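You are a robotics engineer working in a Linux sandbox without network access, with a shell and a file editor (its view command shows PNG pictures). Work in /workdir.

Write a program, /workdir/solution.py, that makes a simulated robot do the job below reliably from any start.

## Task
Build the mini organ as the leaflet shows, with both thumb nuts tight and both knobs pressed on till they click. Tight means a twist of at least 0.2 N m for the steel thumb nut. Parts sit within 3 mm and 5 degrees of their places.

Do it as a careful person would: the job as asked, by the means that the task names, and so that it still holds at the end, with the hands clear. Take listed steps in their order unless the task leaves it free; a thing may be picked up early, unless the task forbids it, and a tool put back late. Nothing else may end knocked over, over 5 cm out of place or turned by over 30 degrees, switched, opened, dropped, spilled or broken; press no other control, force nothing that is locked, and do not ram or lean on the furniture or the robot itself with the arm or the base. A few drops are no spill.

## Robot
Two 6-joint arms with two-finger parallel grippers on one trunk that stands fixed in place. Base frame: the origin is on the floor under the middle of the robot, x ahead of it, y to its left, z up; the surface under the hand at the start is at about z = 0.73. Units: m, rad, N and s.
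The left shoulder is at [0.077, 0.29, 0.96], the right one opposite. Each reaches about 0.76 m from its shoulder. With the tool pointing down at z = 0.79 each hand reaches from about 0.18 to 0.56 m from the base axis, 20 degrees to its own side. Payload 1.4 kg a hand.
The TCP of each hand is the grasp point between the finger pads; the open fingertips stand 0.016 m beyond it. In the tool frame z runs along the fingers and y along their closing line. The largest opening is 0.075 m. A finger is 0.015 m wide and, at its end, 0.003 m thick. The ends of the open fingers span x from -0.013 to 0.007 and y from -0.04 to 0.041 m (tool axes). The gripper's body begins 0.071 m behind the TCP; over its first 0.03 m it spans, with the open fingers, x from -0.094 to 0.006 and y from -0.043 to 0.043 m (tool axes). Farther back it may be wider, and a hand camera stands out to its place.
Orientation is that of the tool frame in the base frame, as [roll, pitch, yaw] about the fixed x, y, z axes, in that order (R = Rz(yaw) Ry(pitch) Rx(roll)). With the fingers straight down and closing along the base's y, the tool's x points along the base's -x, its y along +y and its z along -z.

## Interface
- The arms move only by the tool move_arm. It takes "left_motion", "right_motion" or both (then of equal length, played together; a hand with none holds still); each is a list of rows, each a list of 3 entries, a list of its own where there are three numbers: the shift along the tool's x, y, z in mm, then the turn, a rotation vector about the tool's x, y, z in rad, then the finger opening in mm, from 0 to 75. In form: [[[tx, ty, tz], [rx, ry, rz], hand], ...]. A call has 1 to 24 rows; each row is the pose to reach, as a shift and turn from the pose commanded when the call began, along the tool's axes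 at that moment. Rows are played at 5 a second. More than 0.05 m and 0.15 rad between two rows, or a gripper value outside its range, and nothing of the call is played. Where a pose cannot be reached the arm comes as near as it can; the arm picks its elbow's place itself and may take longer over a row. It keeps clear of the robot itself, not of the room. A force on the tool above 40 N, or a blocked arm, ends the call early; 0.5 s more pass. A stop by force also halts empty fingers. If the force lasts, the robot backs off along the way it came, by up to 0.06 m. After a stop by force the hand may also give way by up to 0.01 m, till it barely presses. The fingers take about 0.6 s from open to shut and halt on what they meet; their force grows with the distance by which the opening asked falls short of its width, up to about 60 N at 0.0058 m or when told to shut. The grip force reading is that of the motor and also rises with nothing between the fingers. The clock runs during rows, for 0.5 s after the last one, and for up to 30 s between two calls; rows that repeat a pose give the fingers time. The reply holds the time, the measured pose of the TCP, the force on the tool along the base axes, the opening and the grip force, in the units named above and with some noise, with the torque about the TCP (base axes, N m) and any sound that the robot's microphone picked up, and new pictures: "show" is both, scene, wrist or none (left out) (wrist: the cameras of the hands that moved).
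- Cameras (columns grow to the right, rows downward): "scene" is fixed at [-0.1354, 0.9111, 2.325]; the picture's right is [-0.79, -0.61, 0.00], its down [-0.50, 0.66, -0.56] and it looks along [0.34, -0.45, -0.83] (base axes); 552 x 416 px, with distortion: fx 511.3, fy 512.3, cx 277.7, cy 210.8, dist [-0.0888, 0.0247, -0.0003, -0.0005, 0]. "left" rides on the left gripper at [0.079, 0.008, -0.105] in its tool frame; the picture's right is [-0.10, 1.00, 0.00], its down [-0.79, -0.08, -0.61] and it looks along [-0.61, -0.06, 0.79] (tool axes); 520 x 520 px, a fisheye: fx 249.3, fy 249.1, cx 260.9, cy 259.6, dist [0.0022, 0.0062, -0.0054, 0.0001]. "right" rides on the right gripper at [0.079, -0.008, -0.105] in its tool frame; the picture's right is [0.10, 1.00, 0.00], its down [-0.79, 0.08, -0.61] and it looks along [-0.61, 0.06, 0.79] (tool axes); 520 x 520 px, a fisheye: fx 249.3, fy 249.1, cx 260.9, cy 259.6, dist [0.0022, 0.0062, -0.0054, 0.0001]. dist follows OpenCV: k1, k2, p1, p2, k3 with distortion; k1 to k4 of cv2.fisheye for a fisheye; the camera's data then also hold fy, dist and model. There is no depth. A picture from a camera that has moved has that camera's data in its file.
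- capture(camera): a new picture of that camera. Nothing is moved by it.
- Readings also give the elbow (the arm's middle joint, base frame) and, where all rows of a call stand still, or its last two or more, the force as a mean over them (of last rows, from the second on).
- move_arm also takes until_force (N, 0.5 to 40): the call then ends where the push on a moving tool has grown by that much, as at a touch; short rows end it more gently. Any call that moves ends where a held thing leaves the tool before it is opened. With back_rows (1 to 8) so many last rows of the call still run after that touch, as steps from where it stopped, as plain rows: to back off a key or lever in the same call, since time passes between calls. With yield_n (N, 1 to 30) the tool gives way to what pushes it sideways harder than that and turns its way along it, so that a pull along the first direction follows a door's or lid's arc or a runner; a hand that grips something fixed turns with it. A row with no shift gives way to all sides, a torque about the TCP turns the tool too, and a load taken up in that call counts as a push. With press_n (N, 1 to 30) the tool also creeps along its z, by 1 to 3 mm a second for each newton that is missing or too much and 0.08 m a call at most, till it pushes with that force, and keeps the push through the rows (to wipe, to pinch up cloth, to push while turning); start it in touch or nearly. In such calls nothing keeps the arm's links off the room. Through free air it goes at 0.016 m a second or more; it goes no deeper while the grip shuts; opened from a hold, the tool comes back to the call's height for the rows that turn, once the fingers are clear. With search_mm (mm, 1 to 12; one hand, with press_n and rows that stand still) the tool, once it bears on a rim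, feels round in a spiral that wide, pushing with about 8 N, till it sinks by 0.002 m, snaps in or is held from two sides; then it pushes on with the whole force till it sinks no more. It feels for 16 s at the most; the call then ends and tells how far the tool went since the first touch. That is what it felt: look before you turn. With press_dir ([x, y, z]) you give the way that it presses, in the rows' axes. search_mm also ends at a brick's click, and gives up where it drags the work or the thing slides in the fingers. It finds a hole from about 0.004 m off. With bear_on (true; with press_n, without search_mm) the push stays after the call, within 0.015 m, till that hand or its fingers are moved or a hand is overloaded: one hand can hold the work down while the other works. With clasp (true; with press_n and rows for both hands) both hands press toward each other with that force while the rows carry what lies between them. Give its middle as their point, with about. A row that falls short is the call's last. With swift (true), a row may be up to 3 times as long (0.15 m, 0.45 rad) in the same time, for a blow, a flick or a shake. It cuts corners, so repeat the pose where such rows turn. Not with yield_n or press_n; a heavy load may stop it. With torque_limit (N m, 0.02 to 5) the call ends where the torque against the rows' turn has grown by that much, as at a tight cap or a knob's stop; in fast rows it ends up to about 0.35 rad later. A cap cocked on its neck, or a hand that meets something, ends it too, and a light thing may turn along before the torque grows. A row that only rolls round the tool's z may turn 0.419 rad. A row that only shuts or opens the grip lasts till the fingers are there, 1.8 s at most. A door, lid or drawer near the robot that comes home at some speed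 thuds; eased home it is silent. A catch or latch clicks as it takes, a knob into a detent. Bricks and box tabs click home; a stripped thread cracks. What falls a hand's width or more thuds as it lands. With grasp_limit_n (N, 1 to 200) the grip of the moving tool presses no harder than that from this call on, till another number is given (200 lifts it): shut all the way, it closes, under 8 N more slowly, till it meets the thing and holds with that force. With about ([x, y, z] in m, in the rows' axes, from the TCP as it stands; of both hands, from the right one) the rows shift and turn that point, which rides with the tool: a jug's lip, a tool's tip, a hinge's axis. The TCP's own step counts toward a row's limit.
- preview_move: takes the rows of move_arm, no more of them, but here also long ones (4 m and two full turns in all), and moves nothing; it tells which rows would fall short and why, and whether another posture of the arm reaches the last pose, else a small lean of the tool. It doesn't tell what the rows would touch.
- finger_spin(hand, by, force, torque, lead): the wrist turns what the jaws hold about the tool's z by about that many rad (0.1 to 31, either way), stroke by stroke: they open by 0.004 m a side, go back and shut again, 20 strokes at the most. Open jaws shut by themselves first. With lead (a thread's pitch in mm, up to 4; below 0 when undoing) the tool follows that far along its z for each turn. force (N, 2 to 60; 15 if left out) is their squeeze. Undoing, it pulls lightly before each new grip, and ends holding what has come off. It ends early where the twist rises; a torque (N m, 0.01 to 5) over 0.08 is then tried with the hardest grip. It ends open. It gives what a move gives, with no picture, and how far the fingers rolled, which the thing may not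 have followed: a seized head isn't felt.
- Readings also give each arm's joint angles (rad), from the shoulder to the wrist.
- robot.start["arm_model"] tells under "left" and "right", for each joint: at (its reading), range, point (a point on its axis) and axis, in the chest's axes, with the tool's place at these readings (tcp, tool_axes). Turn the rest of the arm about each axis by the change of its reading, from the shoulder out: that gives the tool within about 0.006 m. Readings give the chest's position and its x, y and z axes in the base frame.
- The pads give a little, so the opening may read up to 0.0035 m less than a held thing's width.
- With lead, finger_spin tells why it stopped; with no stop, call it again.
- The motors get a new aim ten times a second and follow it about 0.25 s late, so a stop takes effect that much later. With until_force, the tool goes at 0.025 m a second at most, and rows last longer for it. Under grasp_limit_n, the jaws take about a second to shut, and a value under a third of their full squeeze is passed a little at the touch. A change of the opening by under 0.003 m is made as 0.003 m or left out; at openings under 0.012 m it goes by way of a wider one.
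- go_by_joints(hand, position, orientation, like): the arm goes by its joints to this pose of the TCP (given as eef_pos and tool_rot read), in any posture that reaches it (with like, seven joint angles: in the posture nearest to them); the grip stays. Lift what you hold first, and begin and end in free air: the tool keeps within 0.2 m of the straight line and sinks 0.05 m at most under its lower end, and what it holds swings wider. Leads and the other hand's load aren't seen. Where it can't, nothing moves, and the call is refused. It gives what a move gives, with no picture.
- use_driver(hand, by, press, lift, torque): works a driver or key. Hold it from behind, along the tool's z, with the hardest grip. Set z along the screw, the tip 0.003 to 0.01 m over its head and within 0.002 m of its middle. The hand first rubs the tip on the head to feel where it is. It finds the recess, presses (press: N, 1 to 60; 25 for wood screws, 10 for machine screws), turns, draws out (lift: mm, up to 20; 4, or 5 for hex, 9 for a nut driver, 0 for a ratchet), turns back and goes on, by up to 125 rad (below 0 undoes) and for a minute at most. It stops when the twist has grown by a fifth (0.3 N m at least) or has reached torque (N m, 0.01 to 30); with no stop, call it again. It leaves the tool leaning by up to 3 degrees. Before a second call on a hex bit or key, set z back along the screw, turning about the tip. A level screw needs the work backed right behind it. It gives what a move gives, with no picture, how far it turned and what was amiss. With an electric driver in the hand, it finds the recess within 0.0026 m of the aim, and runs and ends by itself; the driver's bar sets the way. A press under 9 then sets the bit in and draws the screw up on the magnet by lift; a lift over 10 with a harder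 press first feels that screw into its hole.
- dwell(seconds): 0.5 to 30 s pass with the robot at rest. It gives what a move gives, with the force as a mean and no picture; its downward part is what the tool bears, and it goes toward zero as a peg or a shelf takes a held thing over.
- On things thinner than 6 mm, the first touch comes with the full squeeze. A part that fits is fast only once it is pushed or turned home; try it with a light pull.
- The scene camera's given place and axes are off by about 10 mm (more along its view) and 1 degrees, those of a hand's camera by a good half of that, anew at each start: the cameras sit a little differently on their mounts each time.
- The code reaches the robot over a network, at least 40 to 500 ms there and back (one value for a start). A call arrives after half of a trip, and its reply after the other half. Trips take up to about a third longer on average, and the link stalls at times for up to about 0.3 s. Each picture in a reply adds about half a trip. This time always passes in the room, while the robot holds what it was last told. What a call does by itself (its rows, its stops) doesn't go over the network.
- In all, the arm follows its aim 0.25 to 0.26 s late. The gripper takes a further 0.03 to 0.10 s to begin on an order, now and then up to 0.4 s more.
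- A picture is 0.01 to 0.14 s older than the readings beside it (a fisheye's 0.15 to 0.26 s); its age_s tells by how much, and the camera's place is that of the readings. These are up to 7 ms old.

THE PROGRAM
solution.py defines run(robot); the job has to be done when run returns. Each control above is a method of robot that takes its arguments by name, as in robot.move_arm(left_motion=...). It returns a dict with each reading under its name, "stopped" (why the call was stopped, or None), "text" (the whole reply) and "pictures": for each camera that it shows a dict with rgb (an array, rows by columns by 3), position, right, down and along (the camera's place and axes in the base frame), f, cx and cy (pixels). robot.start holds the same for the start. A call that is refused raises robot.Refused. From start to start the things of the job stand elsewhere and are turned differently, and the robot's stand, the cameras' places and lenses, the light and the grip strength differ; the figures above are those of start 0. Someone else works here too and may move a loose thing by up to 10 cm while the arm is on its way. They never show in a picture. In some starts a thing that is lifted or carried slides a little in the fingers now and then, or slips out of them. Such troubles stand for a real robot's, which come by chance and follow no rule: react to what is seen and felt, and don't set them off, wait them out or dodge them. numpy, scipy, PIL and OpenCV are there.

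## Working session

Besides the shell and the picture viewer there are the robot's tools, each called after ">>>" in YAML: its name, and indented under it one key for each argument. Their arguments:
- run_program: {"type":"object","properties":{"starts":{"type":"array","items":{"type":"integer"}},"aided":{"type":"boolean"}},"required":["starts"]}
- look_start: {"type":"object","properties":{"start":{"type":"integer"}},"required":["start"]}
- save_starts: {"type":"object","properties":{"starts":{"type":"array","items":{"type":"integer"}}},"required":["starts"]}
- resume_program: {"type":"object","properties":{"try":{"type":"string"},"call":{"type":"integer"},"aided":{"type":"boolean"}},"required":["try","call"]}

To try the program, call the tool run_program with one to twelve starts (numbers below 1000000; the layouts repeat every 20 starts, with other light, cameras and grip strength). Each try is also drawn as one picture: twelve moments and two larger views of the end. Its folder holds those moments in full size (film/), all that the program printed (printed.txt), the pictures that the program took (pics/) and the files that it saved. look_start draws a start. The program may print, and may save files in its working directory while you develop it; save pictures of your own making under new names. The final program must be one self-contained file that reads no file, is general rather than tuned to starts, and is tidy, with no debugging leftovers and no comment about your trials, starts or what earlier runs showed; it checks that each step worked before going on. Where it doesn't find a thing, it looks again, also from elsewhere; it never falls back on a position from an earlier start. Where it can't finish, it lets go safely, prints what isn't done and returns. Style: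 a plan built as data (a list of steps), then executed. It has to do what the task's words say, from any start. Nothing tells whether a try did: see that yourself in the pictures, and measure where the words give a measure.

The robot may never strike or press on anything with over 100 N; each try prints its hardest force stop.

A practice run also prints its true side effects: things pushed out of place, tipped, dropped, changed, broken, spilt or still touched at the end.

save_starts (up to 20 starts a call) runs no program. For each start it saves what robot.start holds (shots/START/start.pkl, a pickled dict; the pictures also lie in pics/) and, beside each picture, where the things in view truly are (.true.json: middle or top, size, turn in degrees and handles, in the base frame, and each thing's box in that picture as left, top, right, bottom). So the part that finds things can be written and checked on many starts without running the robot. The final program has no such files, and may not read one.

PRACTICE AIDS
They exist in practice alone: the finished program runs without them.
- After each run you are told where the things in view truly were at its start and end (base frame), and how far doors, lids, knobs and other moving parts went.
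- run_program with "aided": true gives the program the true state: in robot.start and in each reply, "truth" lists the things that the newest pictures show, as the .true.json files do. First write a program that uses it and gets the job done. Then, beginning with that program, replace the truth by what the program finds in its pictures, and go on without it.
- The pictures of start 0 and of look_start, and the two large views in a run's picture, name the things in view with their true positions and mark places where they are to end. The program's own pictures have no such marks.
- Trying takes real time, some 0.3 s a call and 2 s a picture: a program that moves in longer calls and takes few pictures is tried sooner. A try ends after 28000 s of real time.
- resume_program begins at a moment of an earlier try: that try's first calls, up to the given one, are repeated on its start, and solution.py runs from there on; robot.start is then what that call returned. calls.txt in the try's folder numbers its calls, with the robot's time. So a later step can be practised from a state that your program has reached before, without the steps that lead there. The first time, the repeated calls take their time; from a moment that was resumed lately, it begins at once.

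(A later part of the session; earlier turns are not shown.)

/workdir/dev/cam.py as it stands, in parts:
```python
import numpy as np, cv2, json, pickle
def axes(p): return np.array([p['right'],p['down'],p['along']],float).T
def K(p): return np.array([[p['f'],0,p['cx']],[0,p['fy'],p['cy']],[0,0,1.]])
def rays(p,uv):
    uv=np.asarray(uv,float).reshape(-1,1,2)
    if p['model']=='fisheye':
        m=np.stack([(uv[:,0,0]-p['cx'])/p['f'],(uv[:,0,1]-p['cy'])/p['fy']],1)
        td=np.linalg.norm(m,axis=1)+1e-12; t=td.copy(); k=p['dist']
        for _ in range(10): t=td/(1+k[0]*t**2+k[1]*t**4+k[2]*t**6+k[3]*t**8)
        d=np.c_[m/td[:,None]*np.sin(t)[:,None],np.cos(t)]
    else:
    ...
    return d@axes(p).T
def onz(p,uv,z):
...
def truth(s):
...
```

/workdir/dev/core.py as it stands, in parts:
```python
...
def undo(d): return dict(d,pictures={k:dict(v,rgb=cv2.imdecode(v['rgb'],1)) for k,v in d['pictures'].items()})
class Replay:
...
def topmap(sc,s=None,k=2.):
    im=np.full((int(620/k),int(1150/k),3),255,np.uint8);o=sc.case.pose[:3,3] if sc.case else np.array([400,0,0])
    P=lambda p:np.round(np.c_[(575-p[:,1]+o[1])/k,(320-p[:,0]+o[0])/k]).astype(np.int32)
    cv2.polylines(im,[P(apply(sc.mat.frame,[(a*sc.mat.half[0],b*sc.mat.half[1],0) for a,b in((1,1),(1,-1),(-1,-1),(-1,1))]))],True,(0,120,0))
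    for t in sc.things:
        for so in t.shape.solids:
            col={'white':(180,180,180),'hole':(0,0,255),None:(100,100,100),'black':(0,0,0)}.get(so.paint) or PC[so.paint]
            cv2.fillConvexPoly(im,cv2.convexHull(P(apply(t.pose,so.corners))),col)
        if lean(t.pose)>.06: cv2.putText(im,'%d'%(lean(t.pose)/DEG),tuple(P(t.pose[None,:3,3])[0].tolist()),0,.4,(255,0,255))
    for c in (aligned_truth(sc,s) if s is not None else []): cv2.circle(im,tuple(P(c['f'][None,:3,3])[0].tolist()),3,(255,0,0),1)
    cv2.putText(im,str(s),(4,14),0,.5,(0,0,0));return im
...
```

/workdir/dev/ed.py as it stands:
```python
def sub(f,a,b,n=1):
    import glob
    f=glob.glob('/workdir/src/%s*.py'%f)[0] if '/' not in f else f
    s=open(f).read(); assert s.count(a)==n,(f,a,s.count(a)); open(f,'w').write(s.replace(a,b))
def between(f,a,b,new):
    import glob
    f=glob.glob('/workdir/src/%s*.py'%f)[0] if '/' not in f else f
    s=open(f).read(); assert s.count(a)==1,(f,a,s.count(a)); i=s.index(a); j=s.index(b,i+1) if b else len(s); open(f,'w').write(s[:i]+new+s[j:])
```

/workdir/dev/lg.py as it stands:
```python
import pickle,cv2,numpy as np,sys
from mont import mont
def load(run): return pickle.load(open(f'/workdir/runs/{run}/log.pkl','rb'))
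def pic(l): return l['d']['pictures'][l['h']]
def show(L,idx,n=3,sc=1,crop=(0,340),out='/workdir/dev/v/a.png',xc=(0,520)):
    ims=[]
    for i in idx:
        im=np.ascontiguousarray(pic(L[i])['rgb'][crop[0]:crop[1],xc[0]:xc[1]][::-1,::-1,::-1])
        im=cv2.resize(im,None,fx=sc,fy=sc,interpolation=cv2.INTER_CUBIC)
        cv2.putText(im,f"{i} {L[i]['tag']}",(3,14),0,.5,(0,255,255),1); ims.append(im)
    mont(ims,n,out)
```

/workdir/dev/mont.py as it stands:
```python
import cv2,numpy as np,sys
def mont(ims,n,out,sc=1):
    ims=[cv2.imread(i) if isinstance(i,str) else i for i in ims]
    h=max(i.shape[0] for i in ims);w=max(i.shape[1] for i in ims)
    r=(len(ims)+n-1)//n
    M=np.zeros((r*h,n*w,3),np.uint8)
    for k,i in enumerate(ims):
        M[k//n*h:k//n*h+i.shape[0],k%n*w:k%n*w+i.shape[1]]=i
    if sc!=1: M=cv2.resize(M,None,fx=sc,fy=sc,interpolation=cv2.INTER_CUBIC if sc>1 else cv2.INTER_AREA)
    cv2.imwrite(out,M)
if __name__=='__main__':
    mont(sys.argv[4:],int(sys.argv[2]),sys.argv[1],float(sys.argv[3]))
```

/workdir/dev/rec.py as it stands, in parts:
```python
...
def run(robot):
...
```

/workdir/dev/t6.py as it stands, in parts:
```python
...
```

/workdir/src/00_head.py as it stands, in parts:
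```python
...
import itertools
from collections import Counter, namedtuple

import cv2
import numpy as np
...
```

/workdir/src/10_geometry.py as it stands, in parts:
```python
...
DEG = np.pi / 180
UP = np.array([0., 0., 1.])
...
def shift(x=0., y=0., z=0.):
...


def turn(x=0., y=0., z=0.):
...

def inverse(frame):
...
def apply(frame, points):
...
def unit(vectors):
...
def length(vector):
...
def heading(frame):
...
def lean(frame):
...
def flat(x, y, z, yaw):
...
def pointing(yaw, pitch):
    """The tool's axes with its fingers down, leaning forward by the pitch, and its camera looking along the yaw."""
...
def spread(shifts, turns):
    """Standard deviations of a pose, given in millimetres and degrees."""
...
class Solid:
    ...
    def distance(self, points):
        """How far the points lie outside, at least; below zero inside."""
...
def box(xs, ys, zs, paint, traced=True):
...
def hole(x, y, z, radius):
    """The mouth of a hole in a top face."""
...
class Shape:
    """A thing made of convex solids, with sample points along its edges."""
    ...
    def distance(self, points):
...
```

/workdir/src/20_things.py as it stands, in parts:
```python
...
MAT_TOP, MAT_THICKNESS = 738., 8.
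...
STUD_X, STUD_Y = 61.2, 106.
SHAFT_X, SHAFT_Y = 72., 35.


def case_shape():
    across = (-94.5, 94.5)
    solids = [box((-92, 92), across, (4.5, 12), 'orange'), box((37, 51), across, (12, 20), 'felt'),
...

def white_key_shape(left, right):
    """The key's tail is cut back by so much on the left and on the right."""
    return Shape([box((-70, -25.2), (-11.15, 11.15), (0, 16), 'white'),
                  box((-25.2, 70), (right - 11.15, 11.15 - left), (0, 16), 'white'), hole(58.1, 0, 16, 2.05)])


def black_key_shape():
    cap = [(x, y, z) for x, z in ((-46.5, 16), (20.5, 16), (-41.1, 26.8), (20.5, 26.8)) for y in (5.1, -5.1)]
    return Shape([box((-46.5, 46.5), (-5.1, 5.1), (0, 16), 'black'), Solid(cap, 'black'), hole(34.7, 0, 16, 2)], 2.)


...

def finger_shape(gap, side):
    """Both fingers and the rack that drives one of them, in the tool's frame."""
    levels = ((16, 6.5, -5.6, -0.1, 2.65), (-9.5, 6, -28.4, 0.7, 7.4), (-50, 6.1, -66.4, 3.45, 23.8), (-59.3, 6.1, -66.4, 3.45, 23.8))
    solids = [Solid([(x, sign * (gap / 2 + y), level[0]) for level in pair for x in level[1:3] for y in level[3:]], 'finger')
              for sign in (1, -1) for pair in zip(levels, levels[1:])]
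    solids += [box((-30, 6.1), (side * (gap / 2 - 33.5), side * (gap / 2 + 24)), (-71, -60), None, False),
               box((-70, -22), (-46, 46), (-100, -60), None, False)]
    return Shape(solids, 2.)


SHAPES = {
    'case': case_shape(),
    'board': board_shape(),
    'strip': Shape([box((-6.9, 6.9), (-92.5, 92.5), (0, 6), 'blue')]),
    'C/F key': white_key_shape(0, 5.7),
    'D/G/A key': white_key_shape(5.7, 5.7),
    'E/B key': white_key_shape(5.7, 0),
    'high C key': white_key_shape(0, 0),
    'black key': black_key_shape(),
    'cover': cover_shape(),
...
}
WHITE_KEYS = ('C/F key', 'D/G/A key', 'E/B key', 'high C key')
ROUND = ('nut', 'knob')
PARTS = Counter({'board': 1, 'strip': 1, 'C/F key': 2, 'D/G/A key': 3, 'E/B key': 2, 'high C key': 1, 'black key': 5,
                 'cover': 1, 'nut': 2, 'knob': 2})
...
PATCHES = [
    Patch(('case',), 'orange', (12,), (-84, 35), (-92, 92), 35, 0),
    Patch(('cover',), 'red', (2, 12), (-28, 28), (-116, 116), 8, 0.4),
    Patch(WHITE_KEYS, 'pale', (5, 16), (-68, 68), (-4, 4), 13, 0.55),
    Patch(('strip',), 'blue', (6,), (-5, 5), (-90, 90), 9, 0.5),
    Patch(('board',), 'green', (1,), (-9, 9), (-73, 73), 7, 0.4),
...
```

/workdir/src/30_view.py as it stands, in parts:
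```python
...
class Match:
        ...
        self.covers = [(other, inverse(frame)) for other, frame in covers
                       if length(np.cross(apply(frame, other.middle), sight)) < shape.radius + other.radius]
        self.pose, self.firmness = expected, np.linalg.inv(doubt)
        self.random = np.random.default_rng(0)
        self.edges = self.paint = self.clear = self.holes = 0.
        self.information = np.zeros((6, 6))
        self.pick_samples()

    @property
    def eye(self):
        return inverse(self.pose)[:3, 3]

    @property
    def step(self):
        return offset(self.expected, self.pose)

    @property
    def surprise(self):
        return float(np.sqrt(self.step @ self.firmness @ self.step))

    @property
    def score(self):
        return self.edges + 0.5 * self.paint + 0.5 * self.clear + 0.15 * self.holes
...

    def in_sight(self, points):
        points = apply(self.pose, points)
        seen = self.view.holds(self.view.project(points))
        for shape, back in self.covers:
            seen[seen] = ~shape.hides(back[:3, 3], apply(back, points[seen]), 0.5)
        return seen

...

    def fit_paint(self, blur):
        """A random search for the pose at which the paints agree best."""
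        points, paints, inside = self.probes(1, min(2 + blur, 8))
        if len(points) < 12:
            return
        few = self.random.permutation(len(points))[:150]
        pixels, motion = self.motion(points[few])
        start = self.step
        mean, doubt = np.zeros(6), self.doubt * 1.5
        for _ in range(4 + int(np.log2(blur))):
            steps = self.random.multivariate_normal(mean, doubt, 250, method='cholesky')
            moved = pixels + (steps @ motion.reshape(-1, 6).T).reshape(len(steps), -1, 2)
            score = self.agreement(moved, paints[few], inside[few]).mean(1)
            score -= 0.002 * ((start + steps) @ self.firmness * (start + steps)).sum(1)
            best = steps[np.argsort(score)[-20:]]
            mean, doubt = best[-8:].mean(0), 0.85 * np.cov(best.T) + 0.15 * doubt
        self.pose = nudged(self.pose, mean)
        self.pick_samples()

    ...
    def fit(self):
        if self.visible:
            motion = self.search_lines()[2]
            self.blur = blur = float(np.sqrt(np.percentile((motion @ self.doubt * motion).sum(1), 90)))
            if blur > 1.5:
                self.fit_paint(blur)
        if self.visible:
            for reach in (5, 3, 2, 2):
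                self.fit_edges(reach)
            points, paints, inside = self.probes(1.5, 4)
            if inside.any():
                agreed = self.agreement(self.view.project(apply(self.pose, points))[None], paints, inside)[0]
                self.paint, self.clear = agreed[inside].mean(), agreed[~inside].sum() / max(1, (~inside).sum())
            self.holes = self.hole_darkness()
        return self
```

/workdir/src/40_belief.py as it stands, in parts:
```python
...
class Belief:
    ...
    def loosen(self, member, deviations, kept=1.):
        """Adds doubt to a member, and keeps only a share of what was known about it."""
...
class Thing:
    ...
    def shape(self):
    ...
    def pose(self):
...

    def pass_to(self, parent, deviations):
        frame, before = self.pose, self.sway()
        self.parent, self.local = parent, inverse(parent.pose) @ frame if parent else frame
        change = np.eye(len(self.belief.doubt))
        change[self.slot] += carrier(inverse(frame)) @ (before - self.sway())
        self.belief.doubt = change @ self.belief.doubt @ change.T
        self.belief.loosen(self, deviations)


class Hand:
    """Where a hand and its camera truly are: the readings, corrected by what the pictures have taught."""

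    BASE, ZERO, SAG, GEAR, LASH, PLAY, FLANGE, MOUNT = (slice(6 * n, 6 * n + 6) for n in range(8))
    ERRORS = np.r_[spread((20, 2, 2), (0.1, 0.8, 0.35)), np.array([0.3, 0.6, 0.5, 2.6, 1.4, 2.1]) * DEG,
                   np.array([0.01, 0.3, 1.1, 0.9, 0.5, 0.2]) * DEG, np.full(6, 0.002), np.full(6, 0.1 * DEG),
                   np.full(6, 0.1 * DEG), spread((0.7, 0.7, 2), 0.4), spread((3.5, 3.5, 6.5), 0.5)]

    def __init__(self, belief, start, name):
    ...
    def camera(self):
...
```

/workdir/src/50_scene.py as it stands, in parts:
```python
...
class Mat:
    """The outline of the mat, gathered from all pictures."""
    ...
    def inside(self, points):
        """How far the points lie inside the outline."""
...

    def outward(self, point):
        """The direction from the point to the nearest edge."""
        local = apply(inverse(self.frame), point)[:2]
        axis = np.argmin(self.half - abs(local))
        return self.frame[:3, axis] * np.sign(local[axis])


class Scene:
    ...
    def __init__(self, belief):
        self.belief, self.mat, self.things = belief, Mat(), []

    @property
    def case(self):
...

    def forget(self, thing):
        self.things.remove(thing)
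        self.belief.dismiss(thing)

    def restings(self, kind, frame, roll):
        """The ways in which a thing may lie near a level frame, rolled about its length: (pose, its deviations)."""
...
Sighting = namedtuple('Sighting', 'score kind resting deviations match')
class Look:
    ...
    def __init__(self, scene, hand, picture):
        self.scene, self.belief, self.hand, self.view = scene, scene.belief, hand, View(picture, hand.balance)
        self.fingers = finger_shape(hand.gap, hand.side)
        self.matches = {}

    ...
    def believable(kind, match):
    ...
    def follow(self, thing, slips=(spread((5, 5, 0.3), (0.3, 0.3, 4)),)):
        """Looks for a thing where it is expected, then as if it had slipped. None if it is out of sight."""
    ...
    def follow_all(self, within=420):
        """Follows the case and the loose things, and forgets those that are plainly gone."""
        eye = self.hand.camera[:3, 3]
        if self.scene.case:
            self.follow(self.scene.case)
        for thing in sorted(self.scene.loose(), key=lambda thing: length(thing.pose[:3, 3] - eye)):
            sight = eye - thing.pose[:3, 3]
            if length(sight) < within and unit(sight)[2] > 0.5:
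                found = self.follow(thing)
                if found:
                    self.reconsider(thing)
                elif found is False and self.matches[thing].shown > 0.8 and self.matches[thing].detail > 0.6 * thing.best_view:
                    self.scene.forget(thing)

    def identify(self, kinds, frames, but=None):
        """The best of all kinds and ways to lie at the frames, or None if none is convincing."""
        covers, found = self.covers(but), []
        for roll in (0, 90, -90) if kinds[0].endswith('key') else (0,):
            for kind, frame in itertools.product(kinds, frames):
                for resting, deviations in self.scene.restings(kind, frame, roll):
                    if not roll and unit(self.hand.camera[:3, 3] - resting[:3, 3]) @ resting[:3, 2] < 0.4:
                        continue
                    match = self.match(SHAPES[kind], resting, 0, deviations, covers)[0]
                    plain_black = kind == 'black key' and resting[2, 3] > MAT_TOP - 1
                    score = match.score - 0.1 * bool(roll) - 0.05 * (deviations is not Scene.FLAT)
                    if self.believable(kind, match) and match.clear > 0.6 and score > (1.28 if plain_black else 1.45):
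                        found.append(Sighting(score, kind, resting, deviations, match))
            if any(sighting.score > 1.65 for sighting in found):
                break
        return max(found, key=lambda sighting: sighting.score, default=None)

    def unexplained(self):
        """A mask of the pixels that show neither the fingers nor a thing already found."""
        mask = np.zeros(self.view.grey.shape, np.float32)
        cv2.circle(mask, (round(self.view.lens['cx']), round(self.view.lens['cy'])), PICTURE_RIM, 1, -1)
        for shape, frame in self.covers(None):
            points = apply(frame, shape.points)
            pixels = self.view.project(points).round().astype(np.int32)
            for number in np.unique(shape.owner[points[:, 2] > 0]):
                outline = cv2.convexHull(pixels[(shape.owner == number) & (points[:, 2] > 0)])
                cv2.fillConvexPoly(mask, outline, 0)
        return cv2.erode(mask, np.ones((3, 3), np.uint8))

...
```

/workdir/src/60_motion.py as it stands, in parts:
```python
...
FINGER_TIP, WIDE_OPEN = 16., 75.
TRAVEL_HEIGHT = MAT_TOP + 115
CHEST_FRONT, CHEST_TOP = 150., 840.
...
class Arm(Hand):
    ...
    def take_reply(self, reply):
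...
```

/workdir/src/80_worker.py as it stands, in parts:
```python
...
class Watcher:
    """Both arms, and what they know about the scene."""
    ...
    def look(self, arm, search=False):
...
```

View /workdir/dev/v/b.png

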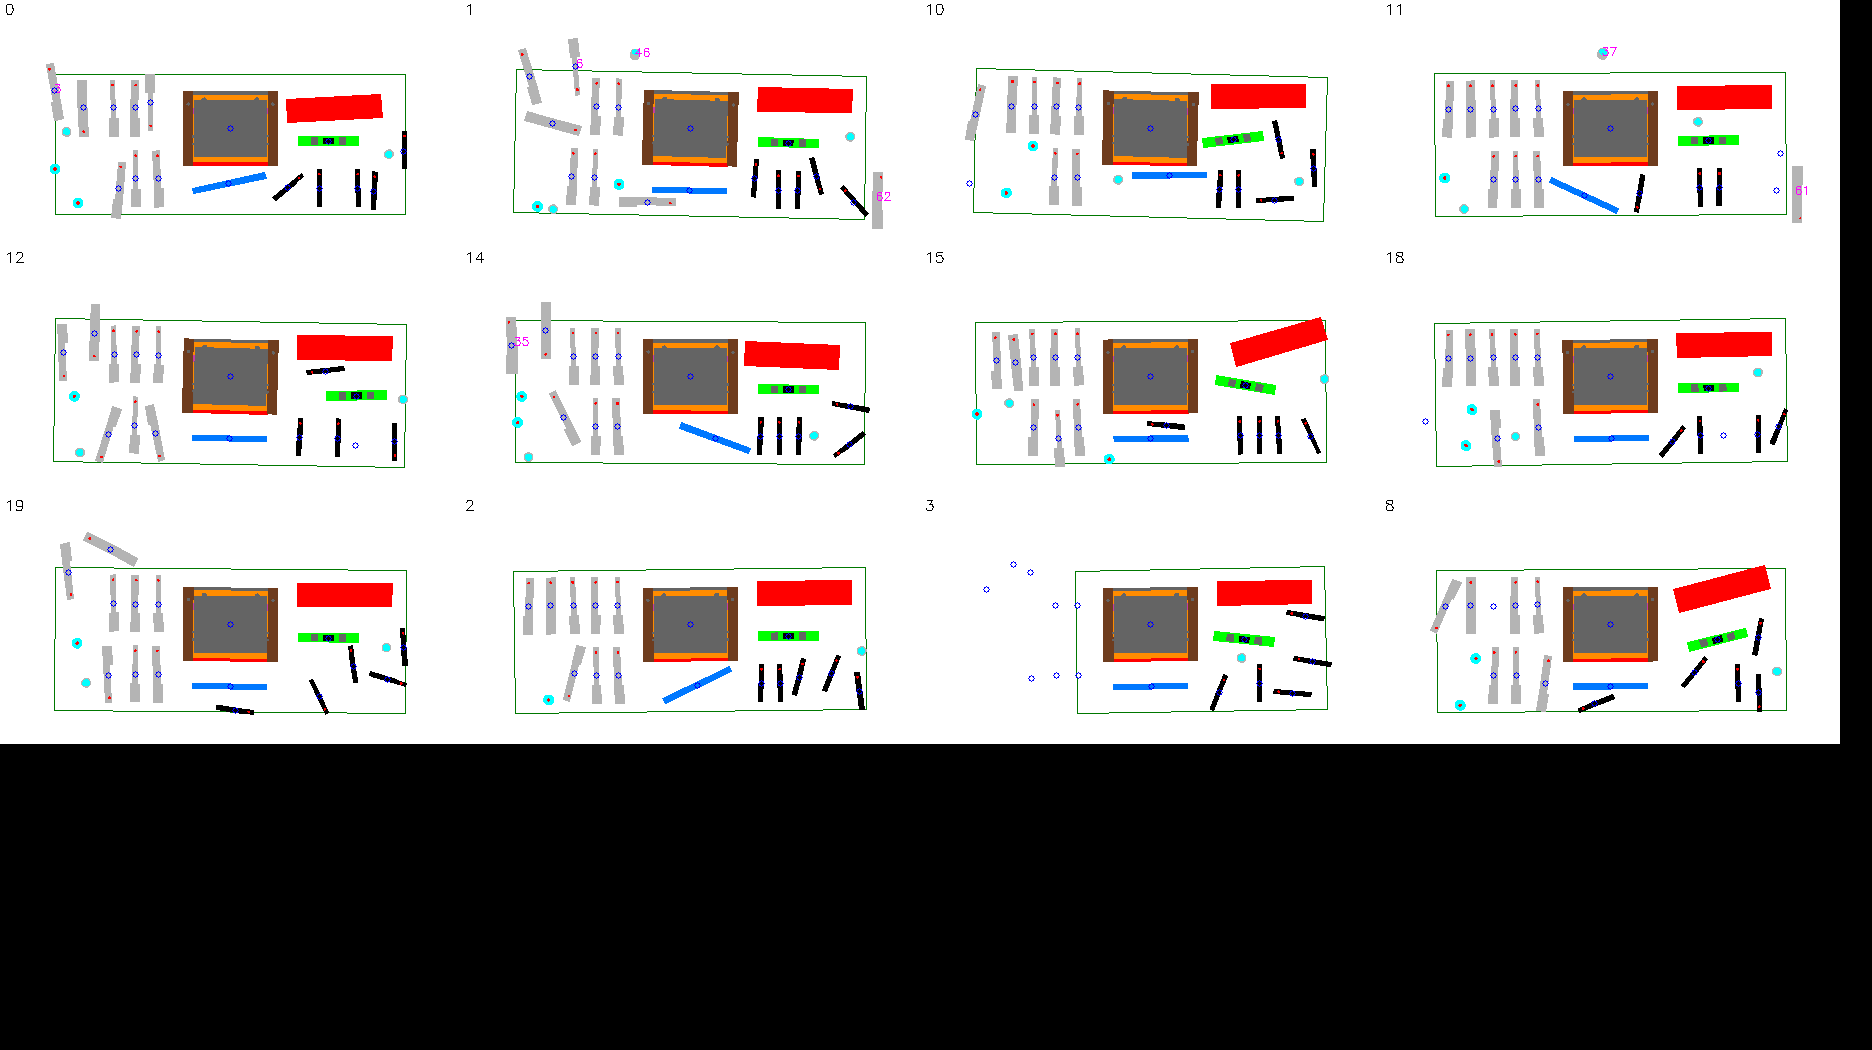

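```bash
cd /workdir/dev && python - <<'E'
from ed import *
sub('./core.py',"None:(100,100,100),","None:(100,100,100),'grey':(255,255,0),")
sub('30','''    def in_sight(self''','''    @property
    def ends(self):
        """How well the worse end of a long shape was found."""
        across, place = abs(self.shape.along[self.index, 0]) < 0.5, self.shape.points[self.index, 0] / self.shape.high[0]
        return min(self.hits[end].sum() / (end.sum() + 1) for end in (across & (place > 0.8), across & (place < -0.8)))

    def in_sight(self''')
between('50','    def identify(self, kinds, frames, but=None):','    def unexplained','''    def sighting(self, kind, resting, deviations, covers):
        """How well a thing that lies so explains the picture, or None if it is not convincing."""
        match = self.match(SHAPES[kind], resting, 0, deviations, covers)[0]
        if not self.believable(kind, match) or match.clear < 0.6:
            return None
        on_mat = kind == 'case' or self.scene.mat.inside(resting[:3, 3]) > 0
        if not on_mat and kind.endswith('key') and match.ends < 0.35:
            return None
        score = match.score - 0.07 * lean(resting)
        return Sighting(score, kind, resting, deviations, match) if score > (1.28 if on_mat and kind == 'black key' else 1.45) else None

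    def identify(self, kinds, frames, but=None):
        """The best of all kinds and ways to lie at the frames, if there is one."""
        covers, found = self.covers(but), []
        for roll in (0, 90, -90) if kinds[0].endswith('key') else (0,):
            found += filter(None, (self.sighting(kind, resting, deviations, covers)
                                   for kind in kinds for frame in frames for resting, deviations in self.scene.restings(kind, frame, roll)
                                   if roll or unit(self.hand.camera[:3, 3] - resting[:3, 3]) @ resting[:3, 2] > 0.4))
            if any(sighting.score > 1.65 and lean(sighting.resting) < 1 for sighting in found):
                break
        return max(found, key=lambda sighting: sighting.score, default=None)

''')
E
python t6.py 008_start3:2 008_start3:3 008_start3:4 008_start18:5 008_start19:5 008_start8:12 008_start12:12| grep -v '\[[01]\.[0-29].* False' ; python t6.py 008_start3:2 008_start3:3 008_start19:5 008_start12:12 | grep case
```

```text
008_start18:5 high C key [281. 133.] 48 [1.77 0.8  0.92 0.87 0.59 4.46] True
008_start18:5 E/B key [579. 483.] 8 [1.84 0.84 0.86 0.98 0.49 0.77] True
008_start18:5 knob [515. 427.] 2 [1.47 0.47 0.93 0.92 0.6  1.33] False
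008_start18:5 nut [361. 435.] 2 [2.02 0.97 0.96 0.84 1.   0.84] True
008_start18:5 nut [451. 421.] 2 [2.04 0.96 0.96 0.9  1.   0.87] True
008_start18:5 nut [645. 417.] 2 [1.68 0.68 0.97 0.9  0.36 1.82] True
008_start19:5 high C key [670. 323.] 16 [1.91 0.83 0.86 0.99 0.97 1.54] True
008_start12:12 cover [ 462. -266.] 2 [2.08 0.95 0.97 1.   0.84 1.47] True
008_start3:2 case [555. -67.] 24 [1.02 0.31 0.69 0.59 0.82 3.61] False
008_start3:3 case [556. -77.] 24 [1.12 0.34 0.63 0.79 0.8  1.7 ] False
```

View /workdir/dev/v/a.png

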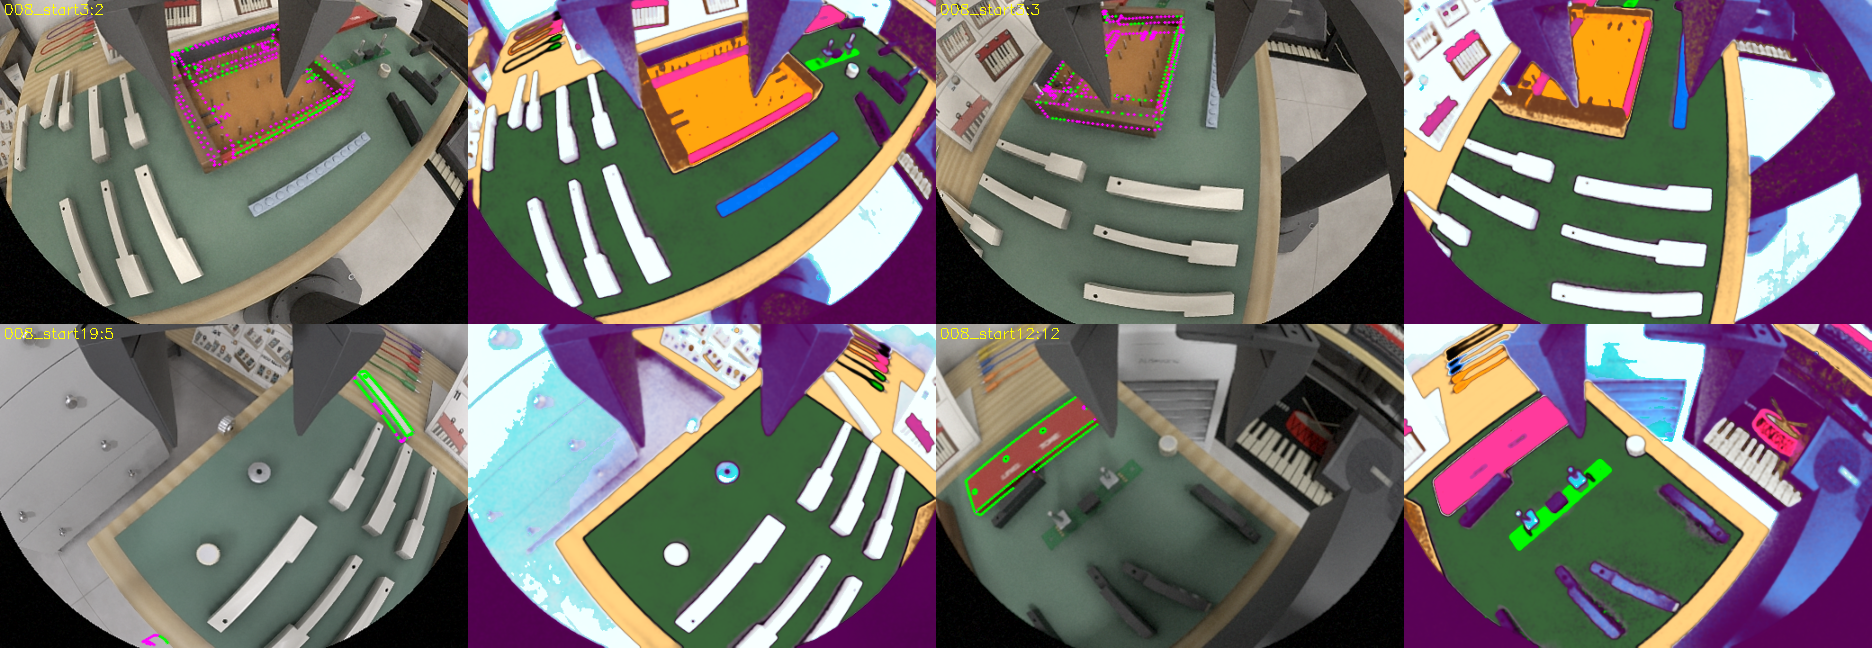

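```bash
cd /workdir/dev && python - <<'E'
from ed import *
sub('30','''            self.blur = blur = float(np.sqrt(np.percentile((motion @ self.doubt * motion).sum(1), 90)))
            if blur > 1.5:
                self.fit_paint(blur)
''','''            blur = float(np.sqrt(np.percentile((motion @ self.doubt * motion).sum(1), 90)))
            for share, least in ((1, 1.5), (0.6, 12), (0.4, 16)):
                if blur > least and self.visible:
                    self.fit_paint(blur * share, share)
''')
sub('30','def fit_paint(self, blur):','def fit_paint(self, blur, share):')
sub('30','self.doubt * 1.5\n','self.doubt * 1.5 * share\n')
between('40','    def pass_to(self','class Hand','''    def pass_to(self, parent, local, deviations):
        self.parent, self.local = parent, local
        self.belief.loosen(self, deviations, 0.)


''')
between('20','def white_key_shape','def black_key_shape','''def pin_rows():
    return [box((x - 1.7, x + 1.7), ys, (12, top), None) for x, ys, top in ((44, (-84, 84), 41), (-10, (-49, 72), 30), (-66, (-84, 84), 30))]


def white_key_shape(left, right):
    return Shape([box((-70, -25.2), (-11.15, 11.15), (0, 16), 'white'),
                  box((-25.2, 70), (right - 11.15, 11.15 - left), (0, 16), 'white'), hole(58.1, 0, 16, 2.05)])


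''')
sub('20','''    'C/F key': white_key_shape(0, 5.7),
    'D/G/A key': white_key_shape(5.7, 5.7),
    'E/B key': white_key_shape(5.7, 0),
    'high C key': white_key_shape(0, 0),
''','''    **{kind: white_key_shape(*cuts) for kind, cuts in TAIL_CUTS.items()},
''')
sub('20',"WHITE_KEYS = ('C/F key', 'D/G/A key', 'E/B key', 'high C key')","OBSTACLES = {**SHAPES, 'case': Shape(SHAPES['case'].solids + pin_rows(), 4.)}\nWHITE_KEYS = tuple(TAIL_CUTS)")
sub('20','''SHAFT_X, SHAFT_Y = 72., 35.
''','''SHAFT_X, SHAFT_Y = 72., 35.

# How far the tail of each white key is cut back on the left and on the right.
TAIL_CUTS = {'C/F key': (0, 5.7), 'D/G/A key': (5.7, 5.7), 'E/B key': (5.7, 0), 'high C key': (0, 0)}
''')
sub('20','''def finger_shape(gap, side):
    """Both fingers and the rack that drives one of them, in the tool's frame."""
''','''@lru_cache(maxsize=None)
def finger_shape(gap, side):
    """Both fingers and the rack that drives one of them, in the tool's frame."""
''')
sub('20','''SHAPES = {
''','''@lru_cache(maxsize=None)
def gripper_shape(gap):
    """All of a hand that could run into something: fingers, body and camera."""
    return Shape(finger_shape(gap, 1).solids[:6] + [box((-95, 7), (-50, 50), (-150, -60), None),
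                                                    box((58, 100), (-28, 28), (-126, -86), None)], 4.)


SHAPES = {
''')
sub('00','from collections import Counter, namedtuple\n','from collections import Counter, namedtuple\nfrom functools import lru_cache\n')
sub('50','finger_shape(hand.gap, hand.side)','finger_shape(round(hand.gap), hand.side)')
sub('50','''    def outward(''','''    def floor(self, points):
        return MAT_TOP - MAT_THICKNESS * (self.inside(points) < -2)

    def outward(''')
sub('50','''    def forget(self, thing):
''','''    def missing(self):
        """The patches of the kinds of which fewer have been found than the job has."""
        found = Counter(thing.kind for thing in self.things)
        return [patch for patch in PATCHES[1:] if sum(found[kind] - PARTS[kind] for kind in patch.kinds) < 0]

    def forget(self, thing):
        self.last_loss = thing.pose[:2, 3]
''')
sub('50','self.belief, self.mat, self.things = belief, Mat(), []','self.belief, self.mat, self.things = belief, Mat(), []\n        self.last_loss = None')
sub('50','''            self.follow(self.scene.case)
''','''            self.follow(self.scene.case)
        for thing in self.scene.things:
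            if thing.parent is self.hand and thing.kind != 'case':
                self.follow(thing, (spread(2.5, 3), spread(5, 8)))
''')
E
cat > ../src/70_grasps.py <<'E'
# ---------------------------------------------------------------- choosing grasps and places

# A grasp has the tool's pose in the thing's frame, the width that it spans, its cost, and how the thing
# has to lean when it is put down.
Grasp = namedtuple('Grasp', 'tool width cost rest')
Move = namedtuple('Move', 'cost thing arm grasp taken place seat')
HOVER = 70.


def holds(kind):
    """Where a thing may be taken: the fingertips' place, the width there, the tool's yaw and roll, and a cost."""
    if kind in WHITE_KEYS:
        left, right = TAIL_CUTS[kind]
        middle, width = (right - left) / 2, 22.3 - left - right
        return ([((x, middle, z), width, 0, 0, cost) for x, z, cost in ((22, 6, 0), (22, 9.5, 0.15), (-10, 5, 0.4), (52, 5, 0.9))]
                + [((-48, 0, 5), 22.3, 0, 0, 0.9)]
                + [((x, 0, 8), 16, 0, roll, 1) for x in (-45, 0) for roll in (90, -90)])
    return {
        'black key': [((x, 0, z), 10.3, 0, 0, cost) for x, z, cost in ((0, 17.5, 0), (-25, 17.5, 0.5), (33, 6, 0.9))],
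        'strip': [((0, y, 1.2), 13.8, 90, 0, abs(y) / 80) for y in (0, 25, -25, 50, -50)],
        'board': [((0, 0, 7), 23.8, 0, 0, 0), ((0, 0, 6), 13.6, 90, 0, 0.1)],
        'cover': [((0, y, z), 58.5, 90, 0, abs(y) / 70 + z / 30) for y in (0, 23.5, -23.5, 50, -50, 80, -80) for z in (2.5, 5.2)],
        'nut': [((0, 0, 4.5), 24, yaw, 0, 0) for yaw in range(0, 180, 30)],
        'knob': [((0, 0, 4.5), 21.5, yaw, 0, 0) for yaw in range(0, 180, 30)],
        'case': [((-89, 0, 15), 6, 90, 0, 0), ((-10, 106.1, 23), 23.2, 0, 0, 0), ((-10, -106.1, 23), 23.2, 0, 0, 0)],
    }[kind]


@lru_cache(maxsize=None)
def grasps(kind):
    found = []
    for (tips, width, yaw, roll, cost), flip, pitch in itertools.product(holds(kind), (0, 180), range(-20, 51, 10)):
        tool = shift(*tips) @ turn(x=roll * DEG) @ pointing((yaw + flip) * DEG, pitch * DEG) @ shift(z=-FINGER_TIP)
        rest = turn(x=-0.4 * roll * DEG)
        rest = shift(z=-apply(rest, SHAPES[kind].corners)[:, 2].min()) @ rest
        raised = shift(z=0 if roll else 5 * abs(np.sin(pitch * DEG)))
        found.append(Grasp(raised @ tool, width, cost + abs(pitch - (0 if kind in ROUND else 4)) / (25 if kind in ROUND else 70), rest))
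    return found


def askew(grasp, yaw, roll):
    """The tool's pose for taking a thing at a slant, which the closing fingers then straighten."""
    tips = shift(*apply(grasp.tool, (0, 0, FINGER_TIP)))
    return tips @ turn(z=yaw * DEG) @ turn(*np.cross(grasp.tool[:3, 1], UP) * roll * DEG) @ inverse(tips) @ grasp.tool


class Planner:
    """Finds the arm and the grasp that take a thing to its seat, or to a spot from which that can be done."""

    SLANTS = [(yaw, roll) for yaw in (0, 18, -18, 36, -36) for roll in (0, 15, -15)]
    DETOUR = 2.

    def __init__(self, scene, arms):
        self.scene, self.arms = scene, arms

    def room(self, tool, gap, bodies):
        """How far the gripper stays from some bodies, each a kind and a pose; up to 12 mm."""
        gripper, least = gripper_shape(round(gap)), 12.
        for kind, frame in bodies:
            shape, between = OBSTACLES[kind], inverse(frame) @ tool
            if length(between[:3, 3] - shape.middle) < shape.radius + 170:
                points = apply(between, gripper.points)
                points = points[shape.bounds.distance(points) < 12]
                if len(points):
                    least = min(least, shape.distance(points).min(), gripper.distance(apply(inverse(between), shape.points)).min())
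        corners = apply(tool, gripper.corners)
        return least if (corners[:, 2] > self.scene.mat.floor(corners)).all() else -1.

    def others(self, thing):
        return [(other.kind, other.pose) for other in self.scene.things if other is not thing]

    def opening(self, thing, frame, tool, width):
        """The opening that leaves the fingers most room around a thing at a pose, and that room."""
        bodies, best = self.others(thing) + [(thing.kind, frame)], (width + 6, -9.)
        for gap in sorted({min(WIDE_OPEN, width + extra) for extra in (26, 18, 12, 7)}, reverse=True):
            if best[1] < (gap - width) / 2:
                best = max(best, (gap, self.room(frame @ tool, gap, bodies)), key=lambda option: option[1])
        return best

    def drop(self, thing, seat, grasp):
        """How far over its seat the thing has to be let go for want of room; endless if it cannot be."""
        for height in (0., 3., 6.8) if thing.kind in WHITE_KEYS else (0.,):
            if self.room(self.scene.case.pose @ shift(z=height) @ seat @ grasp.tool, grasp.width + 4, self.others(thing)) > 0:
                return height
        return np.inf

    @staticmethod
    def strain(arm, tools):
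        high = tools.copy()
        high[..., 2, 3] = TRAVEL_HEIGHT
        return np.maximum(arm.strain(tools), 0.3 * arm.strain(high)).reshape(tools.shape[:-2])

    def pickups(self, thing, slants, choice=None):
        """All ways to take the thing up, as moves that lead nowhere yet."""
        options = [(grasp, askew(grasp, *slant), length(slant) / 12) for grasp in choice or grasps(thing.kind) for slant in slants]
        tools = thing.pose @ np.array([option[1] for option in options])
        strains = np.array([self.strain(arm, tools) for arm in self.arms]) + [option[2] for option in options]
        strains[:, tools[:, 2, 2] > -0.55] = np.inf
        moves = []
        for number in np.argsort(strains.min(0) + [option[0].cost for option in options])[:70]:
            grasp, taken, _ = options[number]
            room = self.opening(thing, thing.pose, taken, grasp.width)[1] if np.isfinite(strains[:, number]).any() else 0
            if room > 1:
                moves += [Move(strain + grasp.cost + max(0, 4 / room - 0.8), thing, arm, grasp, taken, None, None)
                          for arm, strain in zip(self.arms, strains[:, number]) if np.isfinite(strain)]
        return moves

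    def seatings(self, thing, seat):
        """All ways to set the thing on its seat, as moves that start nowhere yet."""
        turns = 12 if thing.kind in ROUND else 2 if thing.kind in ('strip', 'board') else 1
        seats = np.array([seat @ turn(z=2 * np.pi * number / turns) for number in range(turns)])
        tools = (self.scene.case.pose @ seats)[:, None] @ np.array([grasp.tool for grasp in grasps(thing.kind)])
        moves = []
        for arm in self.arms:
            for grasp, strains in zip(grasps(thing.kind), self.strain(arm, tools).T):
                for number in np.argsort(strains)[:min(4, np.isfinite(strains).sum() * (lean(grasp.rest) < 0.1))]:
                    cost = 1.5 * strains[number] + 2 * grasp.cost + self.drop(thing, seats[number], grasp) / 10
                    if np.isfinite(cost):
                        moves.append(Move(cost, thing, arm, grasp, None, None, seats[number]))
                        break
        return moves

    def spots(self, thing, reserved):
        """The free places on the mat for a thing, and a cost for how tight each is."""
        mat, shape = self.scene.mat, thing.shape
        free = ((mat.inside(mat.cells) > -4) & (mat.cells[..., 0] > CHEST_FRONT + 25)).astype(np.uint8)
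        for corners in [apply(frame, SHAPES[kind].corners) for kind, frame in self.others(thing)] + reserved:
            cv2.fillConvexPoly(free, cv2.convexHull(np.round((corners - mat.cells[0, 0])[:, :2] / mat.CELL).astype(np.int32)), 0)
        clear = cv2.distanceTransform(free, cv2.DIST_L2, 3) * mat.CELL
        outline = np.array(list(itertools.product(*(np.linspace(low, high, int(2 + (high - low) / 18))
                                                    for low, high in zip(shape.low[:2], shape.high[:2])), [0])))
        stride = 6 if thing.kind in ROUND else 3
        cells = np.argwhere(clear[::stride, ::stride] > 14) * stride
        frames, costs = [], []
        for yaw in np.arange(0, 1 if thing.kind in ROUND else 360, 15) * DEG + heading(mat.frame):
            steps = np.round(apply(turn(z=yaw), outline)[:, :2] / mat.CELL).astype(int) @ (1, clear.shape[1])
            gaps = clear.take(steps[:, None] + cells @ (clear.shape[1], 1), mode='clip').min(0)
            kept = (gaps > 13) & ((gaps < 26) | (cells % 6 == 0).all(1))
            frames += [flat(*mat.cells[row, column], yaw) for row, column in cells[kept]]
            costs += list((36 - gaps[kept]).clip(0) / 12)
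        return np.reshape(frames, (-1, 4, 4)), np.array(costs)

    def cheapest_at(self, moves, frames):
        """For each frame, the least cost of one of the moves with the thing lying there, and that move's number."""
        best = []
        for arm, facing in itertools.product(self.arms, (True, False)):
            alike = [n for n, move in enumerate(moves) if move.arm is arm and (move.grasp.tool[:2, 1].sum() > 0) == facing]
            best += sorted(alike, key=lambda n: moves[n].cost)[:8]
        costs = np.array([moves[n].cost + self.strain(moves[n].arm, frames @ moves[n].grasp.rest @ moves[n].grasp.tool) for n in best])
        return costs.min(0), np.array(best)[costs.argmin(0)]

    def plan(self, thing, seat, reserved=(), beat=np.inf):
        """The best next move for a thing, or None. Without a seat it is only put out of the reserved areas."""
        pickups = self.pickups(thing, self.SLANTS[:1])
        if min((move.cost for move in pickups), default=9) > 2.5:
            pickups += self.pickups(thing, self.SLANTS[1:])
        seatings = [] if seat is None else self.seatings(thing, seat)
        moves = [pickup._replace(cost=pickup.cost + seating.cost, seat=seating.seat) for pickup in pickups for seating in seatings
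                 if pickup.arm is seating.arm and pickup.grasp is seating.grasp]
        least = min((move.cost for move in pickups), default=np.inf) + min((move.cost for move in seatings), default=0)
        if least + self.DETOUR < min([move.cost for move in moves] + [beat]) and (seatings or seat is None):
            frames, costs = self.spots(thing, list(reserved))
            if len(frames):
                first, numbers = self.cheapest_at(pickups, frames)
                handy = seatings or [Move(grasp.cost, thing, arm, grasp, None, None, None) for arm in self.arms for grasp in grasps(thing.kind)]
                costs += first + self.cheapest_at(handy, frames)[0].clip(0, 12) + self.DETOUR
                costs += sum(np.linalg.norm((frames - end.pose)[:, :2, 3], axis=1) for end in (thing, self.scene.case)) / 1500
                moves.append(pickups[numbers[costs.argmin()]]._replace(cost=costs.min(), place=frames[costs.argmin()]))
        return min((move for move in moves if move.cost < beat), key=lambda move: move.cost, default=None)


E
cat > t7.py <<'E'
from t4 import *
import multiprocessing as mp
cv2.setNumThreads(1)
def job(run):
    R=Replay(run);w=Watcher(R)
    for c in R.calls[1:]:
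        d=undo(c[4]);a=w.arms['right_motion' in c[3]];a.take_reply(d)
        if d['pictures']: w.look(a,True)
    for a in w.arms: a.robot=a.reply=None
    pickle.dump(w,open('w/%s.pkl'%run.split('start')[1],'wb'));print(run,''.join(str(sum(t.kind==k for t in w.scene.things)) for k in SHAPES),round(heading(w.scene.case.pose)/DEG,1))
os.makedirs('w',exist_ok=True)
mp.Pool(2).map(job,[os.path.basename(r) for r in sorted(glob.glob('/workdir/runs/008*'))],1)
E
python t7.py
```

```text
008_start0 11123215122 0.7
008_start11 11123215122 0.2
008_start12 11123215131 -0.5
008_start15 11123215122 -0.0
008_start19 11123215112 -1.0
008_start8 11123215121 0.2
008_start1 11123215122 -1.0
008_start10 11123125132 0.0
008_start14 11123215122 -0.1
008_start18 11122215122 0.6
008_start2 11123215122 -0.4
008_start3 11100015101 0.1
```

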